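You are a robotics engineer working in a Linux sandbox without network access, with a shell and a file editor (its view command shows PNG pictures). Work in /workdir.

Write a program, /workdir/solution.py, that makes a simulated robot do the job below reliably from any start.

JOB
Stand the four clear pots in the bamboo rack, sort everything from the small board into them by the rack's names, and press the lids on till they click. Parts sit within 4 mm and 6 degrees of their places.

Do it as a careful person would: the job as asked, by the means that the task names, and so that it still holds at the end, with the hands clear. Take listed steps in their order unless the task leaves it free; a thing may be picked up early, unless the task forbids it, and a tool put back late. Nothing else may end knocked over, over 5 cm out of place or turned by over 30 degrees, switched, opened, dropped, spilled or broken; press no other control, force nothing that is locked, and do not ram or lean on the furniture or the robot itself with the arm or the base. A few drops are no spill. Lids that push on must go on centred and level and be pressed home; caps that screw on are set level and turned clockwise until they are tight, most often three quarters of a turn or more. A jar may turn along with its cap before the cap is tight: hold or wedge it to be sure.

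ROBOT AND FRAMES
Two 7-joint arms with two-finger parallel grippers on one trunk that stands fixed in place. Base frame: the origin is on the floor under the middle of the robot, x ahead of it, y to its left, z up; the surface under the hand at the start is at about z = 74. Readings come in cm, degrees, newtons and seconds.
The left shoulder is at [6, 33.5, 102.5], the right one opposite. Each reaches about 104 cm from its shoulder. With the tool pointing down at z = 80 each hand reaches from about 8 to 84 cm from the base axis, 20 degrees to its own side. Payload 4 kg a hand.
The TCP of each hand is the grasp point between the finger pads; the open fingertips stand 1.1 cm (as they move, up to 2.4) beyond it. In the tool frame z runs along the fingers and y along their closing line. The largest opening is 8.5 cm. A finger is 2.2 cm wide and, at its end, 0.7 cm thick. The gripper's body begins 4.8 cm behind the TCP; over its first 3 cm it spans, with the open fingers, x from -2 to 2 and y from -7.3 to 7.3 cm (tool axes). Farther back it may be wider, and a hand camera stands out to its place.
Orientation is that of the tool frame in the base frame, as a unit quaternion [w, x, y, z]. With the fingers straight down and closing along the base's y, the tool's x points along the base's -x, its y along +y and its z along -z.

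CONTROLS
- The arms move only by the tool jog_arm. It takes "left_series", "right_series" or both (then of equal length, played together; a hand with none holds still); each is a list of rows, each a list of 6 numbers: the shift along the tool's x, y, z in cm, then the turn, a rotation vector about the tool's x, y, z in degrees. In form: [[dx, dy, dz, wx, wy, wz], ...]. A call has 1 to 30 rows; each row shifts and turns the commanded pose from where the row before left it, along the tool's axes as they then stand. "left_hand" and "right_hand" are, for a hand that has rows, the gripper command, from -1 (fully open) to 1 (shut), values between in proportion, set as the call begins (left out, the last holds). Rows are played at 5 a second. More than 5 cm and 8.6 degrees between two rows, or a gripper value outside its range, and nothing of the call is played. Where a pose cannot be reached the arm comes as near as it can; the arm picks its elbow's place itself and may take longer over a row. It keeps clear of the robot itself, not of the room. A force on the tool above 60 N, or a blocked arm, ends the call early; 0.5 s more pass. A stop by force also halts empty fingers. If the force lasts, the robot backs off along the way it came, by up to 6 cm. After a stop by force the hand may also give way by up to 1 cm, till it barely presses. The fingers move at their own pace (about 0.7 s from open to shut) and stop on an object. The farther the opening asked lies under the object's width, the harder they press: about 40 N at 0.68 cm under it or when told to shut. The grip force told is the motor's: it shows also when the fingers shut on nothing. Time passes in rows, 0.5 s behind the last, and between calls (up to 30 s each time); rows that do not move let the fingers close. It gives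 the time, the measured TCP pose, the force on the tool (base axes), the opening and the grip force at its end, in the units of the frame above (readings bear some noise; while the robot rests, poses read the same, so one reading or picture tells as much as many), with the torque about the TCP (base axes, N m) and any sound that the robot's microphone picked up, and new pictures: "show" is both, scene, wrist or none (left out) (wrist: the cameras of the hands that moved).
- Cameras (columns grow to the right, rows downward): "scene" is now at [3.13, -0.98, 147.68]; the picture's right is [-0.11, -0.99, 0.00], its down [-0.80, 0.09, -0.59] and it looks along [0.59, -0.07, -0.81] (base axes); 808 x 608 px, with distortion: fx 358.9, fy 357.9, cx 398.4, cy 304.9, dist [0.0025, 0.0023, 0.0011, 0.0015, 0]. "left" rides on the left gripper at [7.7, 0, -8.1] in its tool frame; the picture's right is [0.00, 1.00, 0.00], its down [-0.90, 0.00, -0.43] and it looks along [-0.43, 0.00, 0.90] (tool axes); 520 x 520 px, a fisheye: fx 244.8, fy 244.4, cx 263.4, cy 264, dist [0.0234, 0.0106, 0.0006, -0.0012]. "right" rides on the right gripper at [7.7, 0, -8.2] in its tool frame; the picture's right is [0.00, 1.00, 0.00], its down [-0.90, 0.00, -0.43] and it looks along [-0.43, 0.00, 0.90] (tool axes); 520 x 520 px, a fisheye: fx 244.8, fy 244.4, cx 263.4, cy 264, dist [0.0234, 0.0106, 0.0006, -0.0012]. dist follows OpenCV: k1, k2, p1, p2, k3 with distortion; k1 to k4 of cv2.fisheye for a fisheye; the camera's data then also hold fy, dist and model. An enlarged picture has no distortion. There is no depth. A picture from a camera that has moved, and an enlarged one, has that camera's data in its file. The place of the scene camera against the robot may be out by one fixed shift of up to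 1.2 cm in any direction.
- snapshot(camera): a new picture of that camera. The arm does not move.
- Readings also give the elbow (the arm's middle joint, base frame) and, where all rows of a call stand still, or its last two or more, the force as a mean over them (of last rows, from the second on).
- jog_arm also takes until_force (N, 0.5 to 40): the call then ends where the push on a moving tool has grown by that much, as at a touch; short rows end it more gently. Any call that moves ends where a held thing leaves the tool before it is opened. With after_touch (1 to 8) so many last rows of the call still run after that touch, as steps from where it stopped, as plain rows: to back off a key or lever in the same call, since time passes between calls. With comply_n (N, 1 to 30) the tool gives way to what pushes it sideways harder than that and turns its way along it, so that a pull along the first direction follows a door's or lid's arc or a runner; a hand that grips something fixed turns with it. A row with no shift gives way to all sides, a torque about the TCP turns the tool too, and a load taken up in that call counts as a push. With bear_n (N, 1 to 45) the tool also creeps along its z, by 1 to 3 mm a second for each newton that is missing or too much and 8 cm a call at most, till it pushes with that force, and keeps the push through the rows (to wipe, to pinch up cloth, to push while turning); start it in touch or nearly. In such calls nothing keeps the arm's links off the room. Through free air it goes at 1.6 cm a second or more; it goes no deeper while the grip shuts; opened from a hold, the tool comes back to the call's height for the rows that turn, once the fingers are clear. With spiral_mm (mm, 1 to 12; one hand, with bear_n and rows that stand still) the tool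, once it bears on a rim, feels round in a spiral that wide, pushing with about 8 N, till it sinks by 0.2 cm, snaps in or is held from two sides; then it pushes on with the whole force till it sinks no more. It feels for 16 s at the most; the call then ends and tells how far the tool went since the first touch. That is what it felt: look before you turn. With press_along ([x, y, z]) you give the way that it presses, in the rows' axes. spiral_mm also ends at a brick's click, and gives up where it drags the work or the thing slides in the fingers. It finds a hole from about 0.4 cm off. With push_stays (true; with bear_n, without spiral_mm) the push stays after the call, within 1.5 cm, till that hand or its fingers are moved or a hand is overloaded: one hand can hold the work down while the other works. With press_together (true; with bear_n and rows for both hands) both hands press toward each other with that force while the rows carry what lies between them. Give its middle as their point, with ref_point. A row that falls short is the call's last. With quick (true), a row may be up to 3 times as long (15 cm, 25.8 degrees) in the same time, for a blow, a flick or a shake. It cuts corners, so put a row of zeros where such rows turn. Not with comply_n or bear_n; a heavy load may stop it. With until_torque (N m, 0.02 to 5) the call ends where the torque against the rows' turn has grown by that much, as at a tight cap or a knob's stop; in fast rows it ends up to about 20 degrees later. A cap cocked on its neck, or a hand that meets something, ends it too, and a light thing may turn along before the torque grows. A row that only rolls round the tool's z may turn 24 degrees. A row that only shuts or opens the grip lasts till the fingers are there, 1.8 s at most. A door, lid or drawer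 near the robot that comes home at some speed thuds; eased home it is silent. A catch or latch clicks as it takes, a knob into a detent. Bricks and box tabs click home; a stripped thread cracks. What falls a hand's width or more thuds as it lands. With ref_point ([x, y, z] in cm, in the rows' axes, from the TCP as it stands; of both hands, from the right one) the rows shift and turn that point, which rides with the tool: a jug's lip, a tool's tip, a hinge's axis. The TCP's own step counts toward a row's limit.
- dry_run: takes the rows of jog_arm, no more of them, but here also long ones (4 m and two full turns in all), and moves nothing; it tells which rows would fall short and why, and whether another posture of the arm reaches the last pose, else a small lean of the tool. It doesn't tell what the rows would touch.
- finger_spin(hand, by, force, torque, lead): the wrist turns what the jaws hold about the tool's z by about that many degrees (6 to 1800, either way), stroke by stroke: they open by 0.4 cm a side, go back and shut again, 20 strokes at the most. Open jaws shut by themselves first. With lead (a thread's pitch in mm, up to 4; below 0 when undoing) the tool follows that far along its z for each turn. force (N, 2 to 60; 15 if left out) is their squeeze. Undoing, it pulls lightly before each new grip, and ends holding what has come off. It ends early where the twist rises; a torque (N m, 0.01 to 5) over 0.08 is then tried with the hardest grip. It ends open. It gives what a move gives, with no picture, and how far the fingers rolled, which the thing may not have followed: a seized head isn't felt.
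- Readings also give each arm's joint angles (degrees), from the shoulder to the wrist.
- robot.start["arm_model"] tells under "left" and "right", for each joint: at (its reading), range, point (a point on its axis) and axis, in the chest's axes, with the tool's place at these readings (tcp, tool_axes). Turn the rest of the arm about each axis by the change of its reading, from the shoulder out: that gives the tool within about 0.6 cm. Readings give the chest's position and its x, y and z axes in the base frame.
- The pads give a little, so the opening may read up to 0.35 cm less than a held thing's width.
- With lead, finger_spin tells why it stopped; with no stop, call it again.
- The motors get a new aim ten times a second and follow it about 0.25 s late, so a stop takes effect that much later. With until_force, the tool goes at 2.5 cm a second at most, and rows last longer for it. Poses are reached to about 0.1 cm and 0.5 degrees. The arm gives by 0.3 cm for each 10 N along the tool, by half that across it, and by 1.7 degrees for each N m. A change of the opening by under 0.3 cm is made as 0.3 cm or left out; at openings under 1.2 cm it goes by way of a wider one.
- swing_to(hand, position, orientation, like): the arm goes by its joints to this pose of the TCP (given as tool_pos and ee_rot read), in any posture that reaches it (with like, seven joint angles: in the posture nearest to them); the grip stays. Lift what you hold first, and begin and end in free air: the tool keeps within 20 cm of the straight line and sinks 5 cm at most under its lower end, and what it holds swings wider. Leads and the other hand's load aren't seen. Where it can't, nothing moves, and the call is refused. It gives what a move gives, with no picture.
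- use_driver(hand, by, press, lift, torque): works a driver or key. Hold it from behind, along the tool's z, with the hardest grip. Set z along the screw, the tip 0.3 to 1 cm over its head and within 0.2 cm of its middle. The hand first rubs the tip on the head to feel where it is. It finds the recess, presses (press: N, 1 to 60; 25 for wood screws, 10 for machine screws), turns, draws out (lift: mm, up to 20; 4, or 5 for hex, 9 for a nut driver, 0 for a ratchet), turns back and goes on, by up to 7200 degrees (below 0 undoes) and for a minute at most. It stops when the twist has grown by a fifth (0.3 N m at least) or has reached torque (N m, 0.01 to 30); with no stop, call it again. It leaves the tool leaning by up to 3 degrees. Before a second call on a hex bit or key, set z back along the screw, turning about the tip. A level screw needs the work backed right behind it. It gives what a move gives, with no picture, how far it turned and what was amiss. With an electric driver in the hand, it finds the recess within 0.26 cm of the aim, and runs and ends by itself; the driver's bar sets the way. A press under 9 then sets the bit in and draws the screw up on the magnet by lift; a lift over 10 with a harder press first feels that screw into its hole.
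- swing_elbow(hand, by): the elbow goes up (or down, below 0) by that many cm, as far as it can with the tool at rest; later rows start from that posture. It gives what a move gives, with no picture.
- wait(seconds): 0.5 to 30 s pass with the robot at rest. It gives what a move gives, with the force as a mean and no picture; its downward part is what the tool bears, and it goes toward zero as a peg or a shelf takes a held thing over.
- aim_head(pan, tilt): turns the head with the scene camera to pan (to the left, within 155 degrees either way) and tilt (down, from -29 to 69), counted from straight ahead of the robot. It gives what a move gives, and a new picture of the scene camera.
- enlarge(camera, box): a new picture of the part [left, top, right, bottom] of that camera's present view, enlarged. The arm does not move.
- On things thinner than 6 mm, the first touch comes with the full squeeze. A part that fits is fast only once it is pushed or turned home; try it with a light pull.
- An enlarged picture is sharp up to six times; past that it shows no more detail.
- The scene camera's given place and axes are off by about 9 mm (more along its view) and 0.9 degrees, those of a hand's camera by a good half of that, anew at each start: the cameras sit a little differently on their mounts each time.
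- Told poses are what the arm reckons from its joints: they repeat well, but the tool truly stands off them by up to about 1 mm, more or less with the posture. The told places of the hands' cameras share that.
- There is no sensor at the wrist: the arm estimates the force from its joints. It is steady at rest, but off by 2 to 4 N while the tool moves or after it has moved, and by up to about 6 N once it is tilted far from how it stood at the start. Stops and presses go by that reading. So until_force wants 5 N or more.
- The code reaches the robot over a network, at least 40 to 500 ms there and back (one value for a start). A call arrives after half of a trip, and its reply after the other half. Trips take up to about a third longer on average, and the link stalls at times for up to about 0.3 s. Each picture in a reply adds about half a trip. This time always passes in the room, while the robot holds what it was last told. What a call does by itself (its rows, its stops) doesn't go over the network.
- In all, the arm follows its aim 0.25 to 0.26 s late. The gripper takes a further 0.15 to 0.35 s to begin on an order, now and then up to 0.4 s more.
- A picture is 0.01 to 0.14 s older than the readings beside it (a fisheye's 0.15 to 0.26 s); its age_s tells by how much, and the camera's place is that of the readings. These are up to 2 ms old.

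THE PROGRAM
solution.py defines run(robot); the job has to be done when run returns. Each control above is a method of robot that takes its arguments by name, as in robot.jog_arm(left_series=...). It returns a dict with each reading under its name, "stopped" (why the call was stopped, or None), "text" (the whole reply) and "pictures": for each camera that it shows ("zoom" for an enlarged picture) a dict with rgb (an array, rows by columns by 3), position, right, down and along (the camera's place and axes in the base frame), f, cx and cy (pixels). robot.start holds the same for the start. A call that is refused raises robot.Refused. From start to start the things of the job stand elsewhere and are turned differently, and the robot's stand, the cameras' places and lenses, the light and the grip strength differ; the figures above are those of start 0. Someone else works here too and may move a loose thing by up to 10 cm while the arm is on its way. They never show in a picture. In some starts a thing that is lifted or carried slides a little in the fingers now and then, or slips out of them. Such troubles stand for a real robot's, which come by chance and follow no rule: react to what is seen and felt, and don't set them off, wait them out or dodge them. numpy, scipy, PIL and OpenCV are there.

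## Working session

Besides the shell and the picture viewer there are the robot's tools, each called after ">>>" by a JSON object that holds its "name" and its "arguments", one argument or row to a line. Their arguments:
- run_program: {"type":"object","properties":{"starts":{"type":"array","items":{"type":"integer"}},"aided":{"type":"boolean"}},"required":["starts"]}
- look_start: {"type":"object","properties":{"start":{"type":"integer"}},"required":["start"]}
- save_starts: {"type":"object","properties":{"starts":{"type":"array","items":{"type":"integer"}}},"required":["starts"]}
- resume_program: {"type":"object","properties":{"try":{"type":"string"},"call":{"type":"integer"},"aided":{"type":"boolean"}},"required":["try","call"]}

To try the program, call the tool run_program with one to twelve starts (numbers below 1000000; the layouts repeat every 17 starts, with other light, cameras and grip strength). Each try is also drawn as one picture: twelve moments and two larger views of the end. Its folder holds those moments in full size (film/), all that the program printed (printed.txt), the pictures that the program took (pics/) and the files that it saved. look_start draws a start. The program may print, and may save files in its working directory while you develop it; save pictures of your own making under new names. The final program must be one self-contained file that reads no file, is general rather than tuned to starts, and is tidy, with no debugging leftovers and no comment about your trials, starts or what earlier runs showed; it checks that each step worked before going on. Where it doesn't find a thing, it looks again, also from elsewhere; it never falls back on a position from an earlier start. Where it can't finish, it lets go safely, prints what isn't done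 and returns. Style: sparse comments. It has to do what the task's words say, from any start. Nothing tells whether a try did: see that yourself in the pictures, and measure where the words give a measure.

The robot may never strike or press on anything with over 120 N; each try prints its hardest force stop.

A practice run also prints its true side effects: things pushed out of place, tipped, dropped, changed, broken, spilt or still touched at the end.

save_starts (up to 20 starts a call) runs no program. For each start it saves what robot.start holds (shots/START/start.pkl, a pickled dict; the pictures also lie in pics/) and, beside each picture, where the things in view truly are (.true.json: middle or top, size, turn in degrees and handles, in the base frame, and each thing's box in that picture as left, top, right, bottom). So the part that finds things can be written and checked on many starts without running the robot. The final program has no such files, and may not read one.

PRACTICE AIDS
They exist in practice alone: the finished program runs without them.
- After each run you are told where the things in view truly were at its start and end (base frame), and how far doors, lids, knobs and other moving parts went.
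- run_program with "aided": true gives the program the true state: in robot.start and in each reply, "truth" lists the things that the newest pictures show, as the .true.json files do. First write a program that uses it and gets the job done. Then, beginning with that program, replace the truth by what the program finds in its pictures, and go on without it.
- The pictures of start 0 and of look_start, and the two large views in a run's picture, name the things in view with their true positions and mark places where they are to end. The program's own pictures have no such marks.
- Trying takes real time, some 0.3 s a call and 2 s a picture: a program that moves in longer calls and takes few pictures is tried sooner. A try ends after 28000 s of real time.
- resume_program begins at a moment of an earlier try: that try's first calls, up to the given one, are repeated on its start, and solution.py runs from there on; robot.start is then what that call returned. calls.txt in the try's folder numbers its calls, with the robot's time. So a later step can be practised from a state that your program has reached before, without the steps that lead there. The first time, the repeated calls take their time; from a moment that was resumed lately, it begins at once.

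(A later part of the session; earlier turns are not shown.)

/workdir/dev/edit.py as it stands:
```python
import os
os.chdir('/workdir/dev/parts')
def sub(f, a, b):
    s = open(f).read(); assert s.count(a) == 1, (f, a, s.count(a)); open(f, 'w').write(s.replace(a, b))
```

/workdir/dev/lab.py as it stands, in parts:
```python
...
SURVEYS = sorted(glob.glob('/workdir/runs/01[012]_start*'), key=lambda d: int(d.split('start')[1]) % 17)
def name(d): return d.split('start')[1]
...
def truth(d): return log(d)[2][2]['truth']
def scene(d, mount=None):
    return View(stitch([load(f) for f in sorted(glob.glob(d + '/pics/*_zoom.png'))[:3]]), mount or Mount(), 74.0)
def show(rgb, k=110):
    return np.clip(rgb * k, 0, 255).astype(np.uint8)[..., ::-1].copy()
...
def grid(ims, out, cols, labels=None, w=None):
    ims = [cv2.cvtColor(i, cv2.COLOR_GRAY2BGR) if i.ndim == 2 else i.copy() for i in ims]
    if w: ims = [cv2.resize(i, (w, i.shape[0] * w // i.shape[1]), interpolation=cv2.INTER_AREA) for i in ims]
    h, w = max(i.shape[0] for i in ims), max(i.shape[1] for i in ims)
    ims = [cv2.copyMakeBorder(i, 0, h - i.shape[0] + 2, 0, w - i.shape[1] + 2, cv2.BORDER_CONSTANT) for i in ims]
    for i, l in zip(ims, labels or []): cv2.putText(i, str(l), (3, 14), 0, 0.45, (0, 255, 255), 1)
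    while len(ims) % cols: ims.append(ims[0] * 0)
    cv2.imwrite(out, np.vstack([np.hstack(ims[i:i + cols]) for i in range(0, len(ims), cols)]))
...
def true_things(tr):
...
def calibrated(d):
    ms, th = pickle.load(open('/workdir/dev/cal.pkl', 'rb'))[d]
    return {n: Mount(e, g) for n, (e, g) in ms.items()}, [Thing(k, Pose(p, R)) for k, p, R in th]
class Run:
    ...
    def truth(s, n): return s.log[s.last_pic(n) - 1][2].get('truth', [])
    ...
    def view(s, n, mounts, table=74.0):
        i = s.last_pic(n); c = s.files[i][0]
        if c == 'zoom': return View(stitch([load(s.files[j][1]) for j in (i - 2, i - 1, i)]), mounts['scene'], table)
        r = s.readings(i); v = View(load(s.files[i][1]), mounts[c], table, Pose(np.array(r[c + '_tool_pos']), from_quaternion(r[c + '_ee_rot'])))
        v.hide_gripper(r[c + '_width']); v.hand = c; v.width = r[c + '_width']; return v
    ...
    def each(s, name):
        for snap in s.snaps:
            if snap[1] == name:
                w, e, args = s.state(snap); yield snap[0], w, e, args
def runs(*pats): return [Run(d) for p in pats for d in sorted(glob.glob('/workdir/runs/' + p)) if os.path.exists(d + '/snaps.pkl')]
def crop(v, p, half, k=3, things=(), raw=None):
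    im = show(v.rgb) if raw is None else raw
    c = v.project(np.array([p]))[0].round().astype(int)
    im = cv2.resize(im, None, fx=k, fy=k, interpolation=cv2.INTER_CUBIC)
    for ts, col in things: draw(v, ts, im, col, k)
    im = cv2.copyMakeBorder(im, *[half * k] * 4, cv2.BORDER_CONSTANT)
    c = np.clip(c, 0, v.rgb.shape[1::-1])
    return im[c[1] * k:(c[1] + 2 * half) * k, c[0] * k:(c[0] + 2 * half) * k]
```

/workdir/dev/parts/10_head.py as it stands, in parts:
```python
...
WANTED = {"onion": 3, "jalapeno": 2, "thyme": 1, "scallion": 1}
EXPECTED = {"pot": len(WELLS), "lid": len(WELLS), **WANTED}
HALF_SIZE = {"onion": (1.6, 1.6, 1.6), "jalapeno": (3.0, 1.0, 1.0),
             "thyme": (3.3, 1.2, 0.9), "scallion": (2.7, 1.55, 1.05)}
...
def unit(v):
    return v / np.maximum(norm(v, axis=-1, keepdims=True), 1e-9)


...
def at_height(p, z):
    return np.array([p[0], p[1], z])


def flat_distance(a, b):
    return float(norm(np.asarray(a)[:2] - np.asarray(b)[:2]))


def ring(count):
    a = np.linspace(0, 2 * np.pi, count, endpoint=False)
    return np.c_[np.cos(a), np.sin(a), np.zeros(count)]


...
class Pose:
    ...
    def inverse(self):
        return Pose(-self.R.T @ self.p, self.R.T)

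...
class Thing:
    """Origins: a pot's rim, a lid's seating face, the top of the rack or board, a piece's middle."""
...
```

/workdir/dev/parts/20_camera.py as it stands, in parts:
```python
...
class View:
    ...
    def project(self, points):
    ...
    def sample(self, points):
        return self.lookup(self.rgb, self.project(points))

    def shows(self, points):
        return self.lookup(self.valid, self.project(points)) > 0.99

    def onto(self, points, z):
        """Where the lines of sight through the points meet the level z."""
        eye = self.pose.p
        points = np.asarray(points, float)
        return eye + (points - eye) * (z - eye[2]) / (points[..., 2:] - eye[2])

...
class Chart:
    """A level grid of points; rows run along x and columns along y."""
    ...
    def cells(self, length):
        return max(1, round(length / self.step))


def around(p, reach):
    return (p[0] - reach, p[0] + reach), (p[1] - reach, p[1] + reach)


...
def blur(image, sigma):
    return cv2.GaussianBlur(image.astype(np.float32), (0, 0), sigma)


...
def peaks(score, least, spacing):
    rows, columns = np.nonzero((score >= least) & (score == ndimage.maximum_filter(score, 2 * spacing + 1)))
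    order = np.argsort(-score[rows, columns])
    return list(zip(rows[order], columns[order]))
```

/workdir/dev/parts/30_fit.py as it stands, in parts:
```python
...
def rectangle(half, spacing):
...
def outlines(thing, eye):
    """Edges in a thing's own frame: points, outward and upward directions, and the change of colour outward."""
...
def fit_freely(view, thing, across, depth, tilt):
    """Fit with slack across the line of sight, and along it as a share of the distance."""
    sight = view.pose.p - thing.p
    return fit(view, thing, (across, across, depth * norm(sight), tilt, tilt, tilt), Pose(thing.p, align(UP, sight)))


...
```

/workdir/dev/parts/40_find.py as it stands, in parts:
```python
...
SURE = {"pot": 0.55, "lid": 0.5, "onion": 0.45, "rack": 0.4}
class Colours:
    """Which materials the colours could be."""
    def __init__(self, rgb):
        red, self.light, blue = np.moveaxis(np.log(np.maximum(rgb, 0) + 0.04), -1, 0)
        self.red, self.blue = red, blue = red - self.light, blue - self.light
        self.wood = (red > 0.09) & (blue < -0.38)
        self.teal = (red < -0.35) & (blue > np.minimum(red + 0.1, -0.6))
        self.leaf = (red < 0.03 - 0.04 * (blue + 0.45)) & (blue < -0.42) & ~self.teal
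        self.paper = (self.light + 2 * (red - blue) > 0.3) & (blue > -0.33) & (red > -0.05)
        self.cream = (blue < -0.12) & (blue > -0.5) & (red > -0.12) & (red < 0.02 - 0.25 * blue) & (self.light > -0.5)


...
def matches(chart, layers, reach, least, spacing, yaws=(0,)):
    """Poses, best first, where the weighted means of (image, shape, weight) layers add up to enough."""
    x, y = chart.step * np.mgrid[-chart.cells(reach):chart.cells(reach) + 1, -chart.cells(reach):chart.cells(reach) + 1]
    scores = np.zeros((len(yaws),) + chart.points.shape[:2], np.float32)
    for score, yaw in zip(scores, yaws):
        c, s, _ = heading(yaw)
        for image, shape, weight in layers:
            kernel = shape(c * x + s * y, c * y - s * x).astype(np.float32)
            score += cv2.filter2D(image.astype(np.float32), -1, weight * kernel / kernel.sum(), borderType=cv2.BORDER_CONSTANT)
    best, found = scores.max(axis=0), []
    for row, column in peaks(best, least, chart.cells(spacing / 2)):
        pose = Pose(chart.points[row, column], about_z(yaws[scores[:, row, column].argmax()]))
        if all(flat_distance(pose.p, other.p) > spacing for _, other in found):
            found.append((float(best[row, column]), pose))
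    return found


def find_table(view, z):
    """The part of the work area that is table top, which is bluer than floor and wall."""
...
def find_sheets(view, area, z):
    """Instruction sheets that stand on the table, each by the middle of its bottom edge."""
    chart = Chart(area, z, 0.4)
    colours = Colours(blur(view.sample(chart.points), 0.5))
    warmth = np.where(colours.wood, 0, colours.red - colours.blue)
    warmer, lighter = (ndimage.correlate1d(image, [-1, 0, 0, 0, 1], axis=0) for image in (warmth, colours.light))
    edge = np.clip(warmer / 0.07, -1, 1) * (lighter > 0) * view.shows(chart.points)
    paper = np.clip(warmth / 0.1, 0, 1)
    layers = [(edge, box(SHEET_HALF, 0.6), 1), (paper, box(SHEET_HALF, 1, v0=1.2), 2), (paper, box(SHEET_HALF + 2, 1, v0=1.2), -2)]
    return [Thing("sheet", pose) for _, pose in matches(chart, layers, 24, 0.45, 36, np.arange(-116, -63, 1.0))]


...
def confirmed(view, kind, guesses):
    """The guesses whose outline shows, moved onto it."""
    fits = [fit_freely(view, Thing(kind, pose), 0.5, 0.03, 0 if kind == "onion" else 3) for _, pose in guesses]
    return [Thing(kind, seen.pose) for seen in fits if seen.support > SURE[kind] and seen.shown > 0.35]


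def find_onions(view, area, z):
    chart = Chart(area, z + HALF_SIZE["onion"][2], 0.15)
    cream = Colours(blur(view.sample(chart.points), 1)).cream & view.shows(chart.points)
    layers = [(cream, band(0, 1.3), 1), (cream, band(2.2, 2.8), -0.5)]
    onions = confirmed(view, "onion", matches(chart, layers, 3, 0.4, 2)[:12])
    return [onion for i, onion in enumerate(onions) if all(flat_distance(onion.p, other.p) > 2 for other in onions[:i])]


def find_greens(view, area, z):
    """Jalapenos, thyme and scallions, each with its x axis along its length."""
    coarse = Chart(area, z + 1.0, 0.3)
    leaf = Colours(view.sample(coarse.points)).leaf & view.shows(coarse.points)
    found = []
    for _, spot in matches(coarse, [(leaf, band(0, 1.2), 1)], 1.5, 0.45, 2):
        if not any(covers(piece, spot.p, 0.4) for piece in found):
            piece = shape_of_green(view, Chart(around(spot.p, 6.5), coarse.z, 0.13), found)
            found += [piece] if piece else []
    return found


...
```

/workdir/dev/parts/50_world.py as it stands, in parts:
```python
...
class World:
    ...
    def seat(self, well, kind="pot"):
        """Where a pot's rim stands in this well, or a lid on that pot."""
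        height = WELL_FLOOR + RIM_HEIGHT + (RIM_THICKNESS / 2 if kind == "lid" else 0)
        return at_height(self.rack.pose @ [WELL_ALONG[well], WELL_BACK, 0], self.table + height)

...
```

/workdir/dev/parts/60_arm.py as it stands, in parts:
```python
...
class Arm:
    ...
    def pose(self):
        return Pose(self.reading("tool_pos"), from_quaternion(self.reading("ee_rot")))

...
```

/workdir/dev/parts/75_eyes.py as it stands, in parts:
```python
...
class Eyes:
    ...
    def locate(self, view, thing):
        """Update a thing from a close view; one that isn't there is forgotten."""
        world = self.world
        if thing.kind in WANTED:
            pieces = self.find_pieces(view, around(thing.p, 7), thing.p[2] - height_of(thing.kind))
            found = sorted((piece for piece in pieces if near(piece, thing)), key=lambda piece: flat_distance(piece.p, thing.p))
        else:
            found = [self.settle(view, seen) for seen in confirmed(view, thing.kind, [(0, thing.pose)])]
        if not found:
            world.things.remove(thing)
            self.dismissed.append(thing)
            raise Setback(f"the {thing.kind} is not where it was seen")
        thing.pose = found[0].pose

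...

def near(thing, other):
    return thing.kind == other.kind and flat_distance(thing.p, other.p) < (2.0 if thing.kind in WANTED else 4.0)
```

```bash
cd /workdir/dev && python - <<'EOF'
from edit import *
s=open('40_find.py').read()
a=s.index('def find_onions'); b=s.index('def find_greens')
s=s[:a]+'''def find_onions(view, area, z):
    """Round outlines about a pale, yellowish middle."""
    radius = HALF_SIZE["onion"][2]
    chart = Chart(area, z + radius, 0.2)
    skin = blur(Colours(blur(view.sample(chart.points), 0.7)).skin & view.shows(chart.points), 4)
    likely = skin > max(0.6, np.sort(skin, axis=None)[-min(skin.size, 20000)])
    if not likely.any():
        return []
    middles = chart.points[likely][:, None]
    outward = unit(np.cross(view.pose.p - middles, ring(24)))
    inner, outer = (view.sample(middles + (radius + step) * outward) for step in (-0.15, 0.2))
    roundness = np.zeros_like(skin)
    roundness[likely] = np.tanh(norm(inner - outer, axis=2) / (inner.mean(axis=2) + 0.1) / 0.3).mean(axis=1)
    guesses = [Pose(chart.points[cell]) for cell in peaks(roundness * skin, 0.35, chart.cells(0.8))[:16]]
    return confirmed(view, "onion", guesses)


'''+s[b:]
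open('40_find.py','w').write(s)
sub('40_find.py','''        self.cream = (blue < -0.12) & (blue > -0.5) & (red > -0.12) & (red < 0.02 - 0.25 * blue) & (self.light > -0.5)''',
'''        self.skin = (blue < -0.12) & (blue > -0.85) & (red > -0.1) & (red < np.minimum(0.05 - 0.3 * blue, 0.19))''')
sub('40_find.py','''    """The guesses whose outline shows, moved onto it."""
    fits = [fit_freely(view, Thing(kind, pose), 0.5, 0.03, 0 if kind == "onion" else 3) for _, pose in guesses]
    return [Thing(kind, seen.pose) for seen in fits if seen.support > SURE[kind] and seen.shown > 0.35]''',
'''    """The guesses whose outline shows, moved onto it, clearest first."""
    fits = [fit_freely(view, Thing(kind, pose), *((0.2, 0.03, 0) if kind == "onion" else (0.5, 0.03, 3))) for pose in guesses]
    things = []
    for seen in sorted(fits, key=lambda seen: -seen.support):
        thing = Thing(kind, seen.pose)
        thing.support = seen.support, seen.shown
        if seen.support > SURE[kind] and seen.shown > 0.35 and not any(near(thing, other) for other in things):
            things.append(thing)
    return things


def near(thing, other):
    return thing.kind == other.kind and flat_distance(thing.p, other.p) < (2.0 if thing.kind in WANTED else 4.0)''')
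sub('40_find.py','found.append((float(best[row, column]), pose))','found.append(pose)')
sub('40_find.py','for _, other in found):','for other in found):')
s=open('40_find.py').read()
s=s.replace('for _, pose in matches','for pose in matches').replace('for _, spot in matches','for spot in matches')
s=s.replace('return [pose for pose in matches(chart, layers, 24, 0.35, 30, range(-180, 1, 3))]','return matches(chart, layers, 24, 0.35, 30, range(-180, 1, 3))')
s=s.replace('poses = [pose for pose in matches(chart, layers, 4.2, 0.6, 3, range(0, 360 if kind == "scallion" else 180, 5))]','poses = matches(chart, layers, 4.2, 0.6, 3, range(0, 360 if kind == "scallion" else 180, 5))')
open('40_find.py','w').write(s)
sub('75_eyes.py','[(0, thing.pose)]','[thing.pose]')
s=open('75_eyes.py').read(); s=s[:s.index('\n\ndef near(')]; open('75_eyes.py','w').write(s)
EOF
cat > t16.py <<'EOF'
from lab import *
import time
SURE['onion']=0.2
def report(tag,v,F,T):
    good=[];bad=[]
    for f in F:
        u=min(T,key=lambda u:norm(v.onto(f.p,u.p[2])-u.p)); d=norm(v.onto(f.p,u.p[2])-u.p)
        (good if d<1.2 else bad).append(f'{f.support[0]:.2f}'+(f'({d:.1f},{f.p[2]-u.p[2]:.1f})' if d<1.2 else ''))
    print(tag,len(T),'good',*good,'| bad',*bad[:4])
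for d in SURVEYS:
    m,th=calibrated(d); v=scene(d,m['scene']); T=[t for t in true_things(truth(d)) if t.kind=='onion']
    t0=time.time(); F=find_onions(v,find_table(v,74),74.7); report(f'{name(d)} {time.time()-t0:.1f}s',v,F,T)
for r in runs('015*'):
    for f in ('locate','inspect'):
      for n,w,e,a in r.each(f):
        if f=='locate' and a[0][0]!='onion': continue
        p=a[0][1] if f=='locate' else at_height(w.seat(a[0]),76.6)
        v=r.view(n,e.mounts,w.table); T=[u for u in true_things(r.truth(n)) if u.kind=='onion']
        report(f'{r.name} {f} {n}',v,find_onions(v,around(p,8),p[2]-1.6),[t for t in T if flat_distance(t.p,p)<8])
EOF
python t16.py
```

```text
0 0.2s 3 good 0.86(0.3,3.0) 0.83(0.3,2.4) 0.79(0.3,2.4) | bad 0.65 0.61 0.58 0.57
18 0.2s 3 good 0.88(0.4,2.2) 0.77(0.4,2.3) 0.76(0.4,1.5) | bad 0.59 0.58 0.54 0.51
19 0.2s 3 good 0.89(0.2,2.2) 0.86(0.1,2.4) 0.82(0.2,2.3) | bad 0.63 0.57 0.56 0.53
20 0.2s 3 good 0.95(0.4,2.1) 0.88(0.5,2.2) 0.68(0.2,-2.7) | bad 0.70 0.68 0.59 0.56
21 0.2s 3 good 0.93(0.5,2.4) 0.87(0.5,2.0) 0.86(0.5,2.3) | bad 0.73 0.72 0.70 0.69
22 0.2s 3 good 0.85(0.4,2.3) 0.80(0.4,2.1) 0.80(0.4,2.4) | bad 0.52 0.51 0.51 0.46
23 0.2s 3 good 0.95(0.2,2.2) 0.95(0.2,2.1) 0.89(0.3,2.3) | bad 0.59 0.59 0.58 0.56
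24 0.2s 3 good 0.81(0.5,1.9) 0.80(0.3,2.0) 0.77(0.6,2.1) | bad 0.59 0.56 0.46 0.44
25 0.2s 3 good 0.81(0.7,2.4) 0.75(0.5,2.0) 0.69(0.7,2.2) | bad 0.54 0.51 0.51 0.43
26 0.2s 3 good 0.89(0.4,2.4) 0.88(0.2,2.5) 0.63(0.4,2.2) | bad 0.64 0.63 0.59 0.56
27 0.2s 3 good 0.91(0.7,2.7) 0.90(0.4,2.5) 0.87(0.7,2.5) | bad 0.61 0.54 0.52 0.44
11 0.2s 3 good 0.81(0.4,2.0) 0.80(0.4,2.1) 0.79(0.3,2.2) | bad 0.59 0.59 0.59 0.57
12 0.2s 3 good 0.89(0.5,2.6) 0.87(0.5,2.5) 0.85(0.6,2.7) | bad 0.57 0.56 0.50 0.49
30 0.2s 3 good 0.85(0.7,2.6) 0.83(0.4,2.4) 0.79(0.5,2.4) | bad 0.69 0.64 0.63 0.61
31 0.2s 3 good 0.90(0.1,2.3) 0.88(0.0,2.3) 0.84(0.1,2.3) | bad 0.64 0.64 0.58 0.58
32 0.2s 3 good 0.88(0.3,2.7) 0.87(0.1,2.3) 0.81(0.2,2.4) | bad 0.60 0.55 0.46 0.43
33 0.2s 3 good 0.88(0.2,2.3) 0.84(0.3,2.3) 0.81(0.3,2.0) | bad 0.63 0.62 0.62 0.49
015s17 locate 110 1 good 0.87(0.3,0.8) | bad 0.29 0.22
015s17 locate 125 1 good 0.97(0.1,0.5) | bad
015s17 locate 139 1 good 0.90(0.2,0.5) | bad 0.39 0.35
015s17 inspect 123 1 good 0.81(0.3,0.9) | bad 0.43
015s17 inspect 137 2 good 0.72(0.2,0.5) 0.65(0.3,0.6) | bad 0.44 0.43 0.42
015s17 inspect 152 3 good 0.78(0.2,0.6) 0.78(0.2,0.4) 0.74(0.3,1.1) | bad 0.55 0.24
015s18 locate 186 1 good 0.80(0.2,0.6) | bad 0.87
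015s29 locate 99 1 good 0.90(0.1,0.6) | bad
```

```bash
cd /workdir/dev && python - <<'EOF'
from edit import *
sub('10_head.py','"onion": (1.6, 1.6, 1.6)','"onion": (1.65, 1.65, 1.6)')
EOF
cat > t16b.py <<'EOF'
from lab import *
SURE['onion']=0.2
G=[];B=[]
for d in SURVEYS:
    m,th=calibrated(d); v=scene(d,m['scene']); T=[t for t in true_things(truth(d)) if t.kind=='onion']
    for f in find_onions(v,find_table(v,74),74.7):
        dd=min(norm(v.onto(f.p,u.p[2])-u.p) for u in T)
        c=Colours(np.median(v.sample(f.p+np.vstack([ring(12)*r for r in (0.4,0.8,1.2)])),axis=0))
        (G if dd<1.2 else B).append((f.support[0],crop(v,f.p,32,3,[([f],(0,0,255))]),f'{name(d)} {f.support[0]:.2f} {c.red:.2f} {c.blue:.2f} {c.light:.1f}'))
G.sort(key=lambda x:x[0]); B.sort(key=lambda x:-x[0])
S=G[:9]+B[:27]
grid([s[1] for s in S],'m0.png',9,[s[2] for s in S],w=200)
EOF
python t16b.py
```

```text
bash:  4227 Killed                     python t16b.py
```

View /workdir/dev/m0.png

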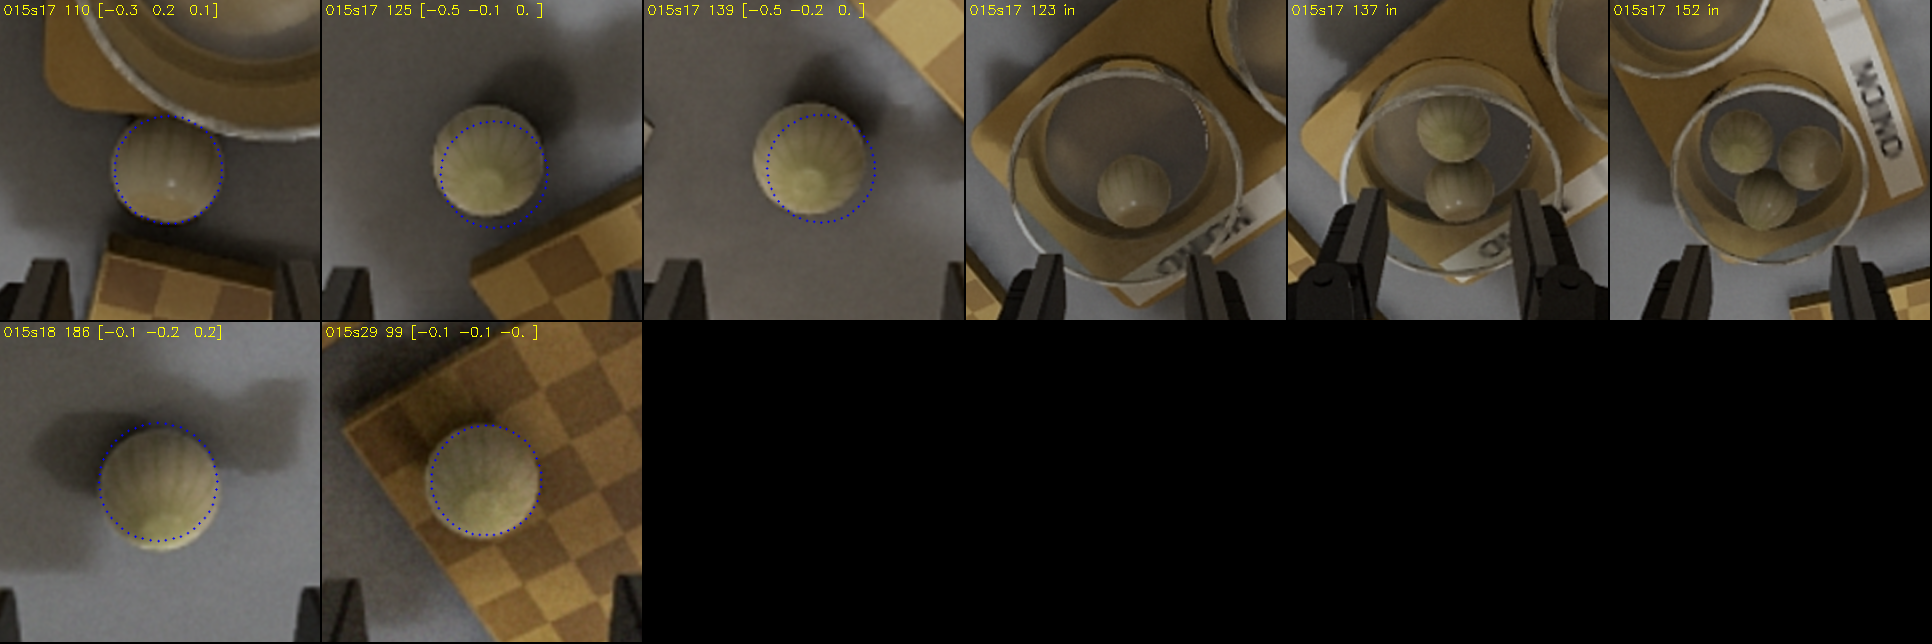

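```bash
cd /workdir/dev && python - <<'EOF'
s=open('lab.py').read()
a=s.index('def crop(')
s=s[:a]+'''def crop(v, p, half, k=3, things=(), gain=110):
    c = np.clip(v.project(np.array([p]))[0].round().astype(int), 0, v.rgb.shape[1::-1]); o = c - half
    im = cv2.warpAffine(v.rgb, np.array([[k, 0, (.5 - o[0]) * k - .5], [0, k, (.5 - o[1]) * k - .5]], float), (2 * half * k,) * 2, flags=cv2.INTER_CUBIC)
    im = show(im, gain)
    for ts, col in things:
        for t in ts:
            pts = [rectangle(HALF_SIZE[t.kind][:2], 0.4)[0]] if t.kind in ('jalapeno', 'thyme', 'scallion') else [x[0] for x in outlines(t, t.pose.inverse() @ v.pose.p)]
            for q in v.project(t.pose @ np.vstack(pts)): cv2.circle(im, tuple(int(round(x)) for x in (q - o + .5) * k - .5), 1, col, -1)
    return im
'''
open('lab.py','w').write(s)
EOF
python t16b.py
```

```text
(no output)
```

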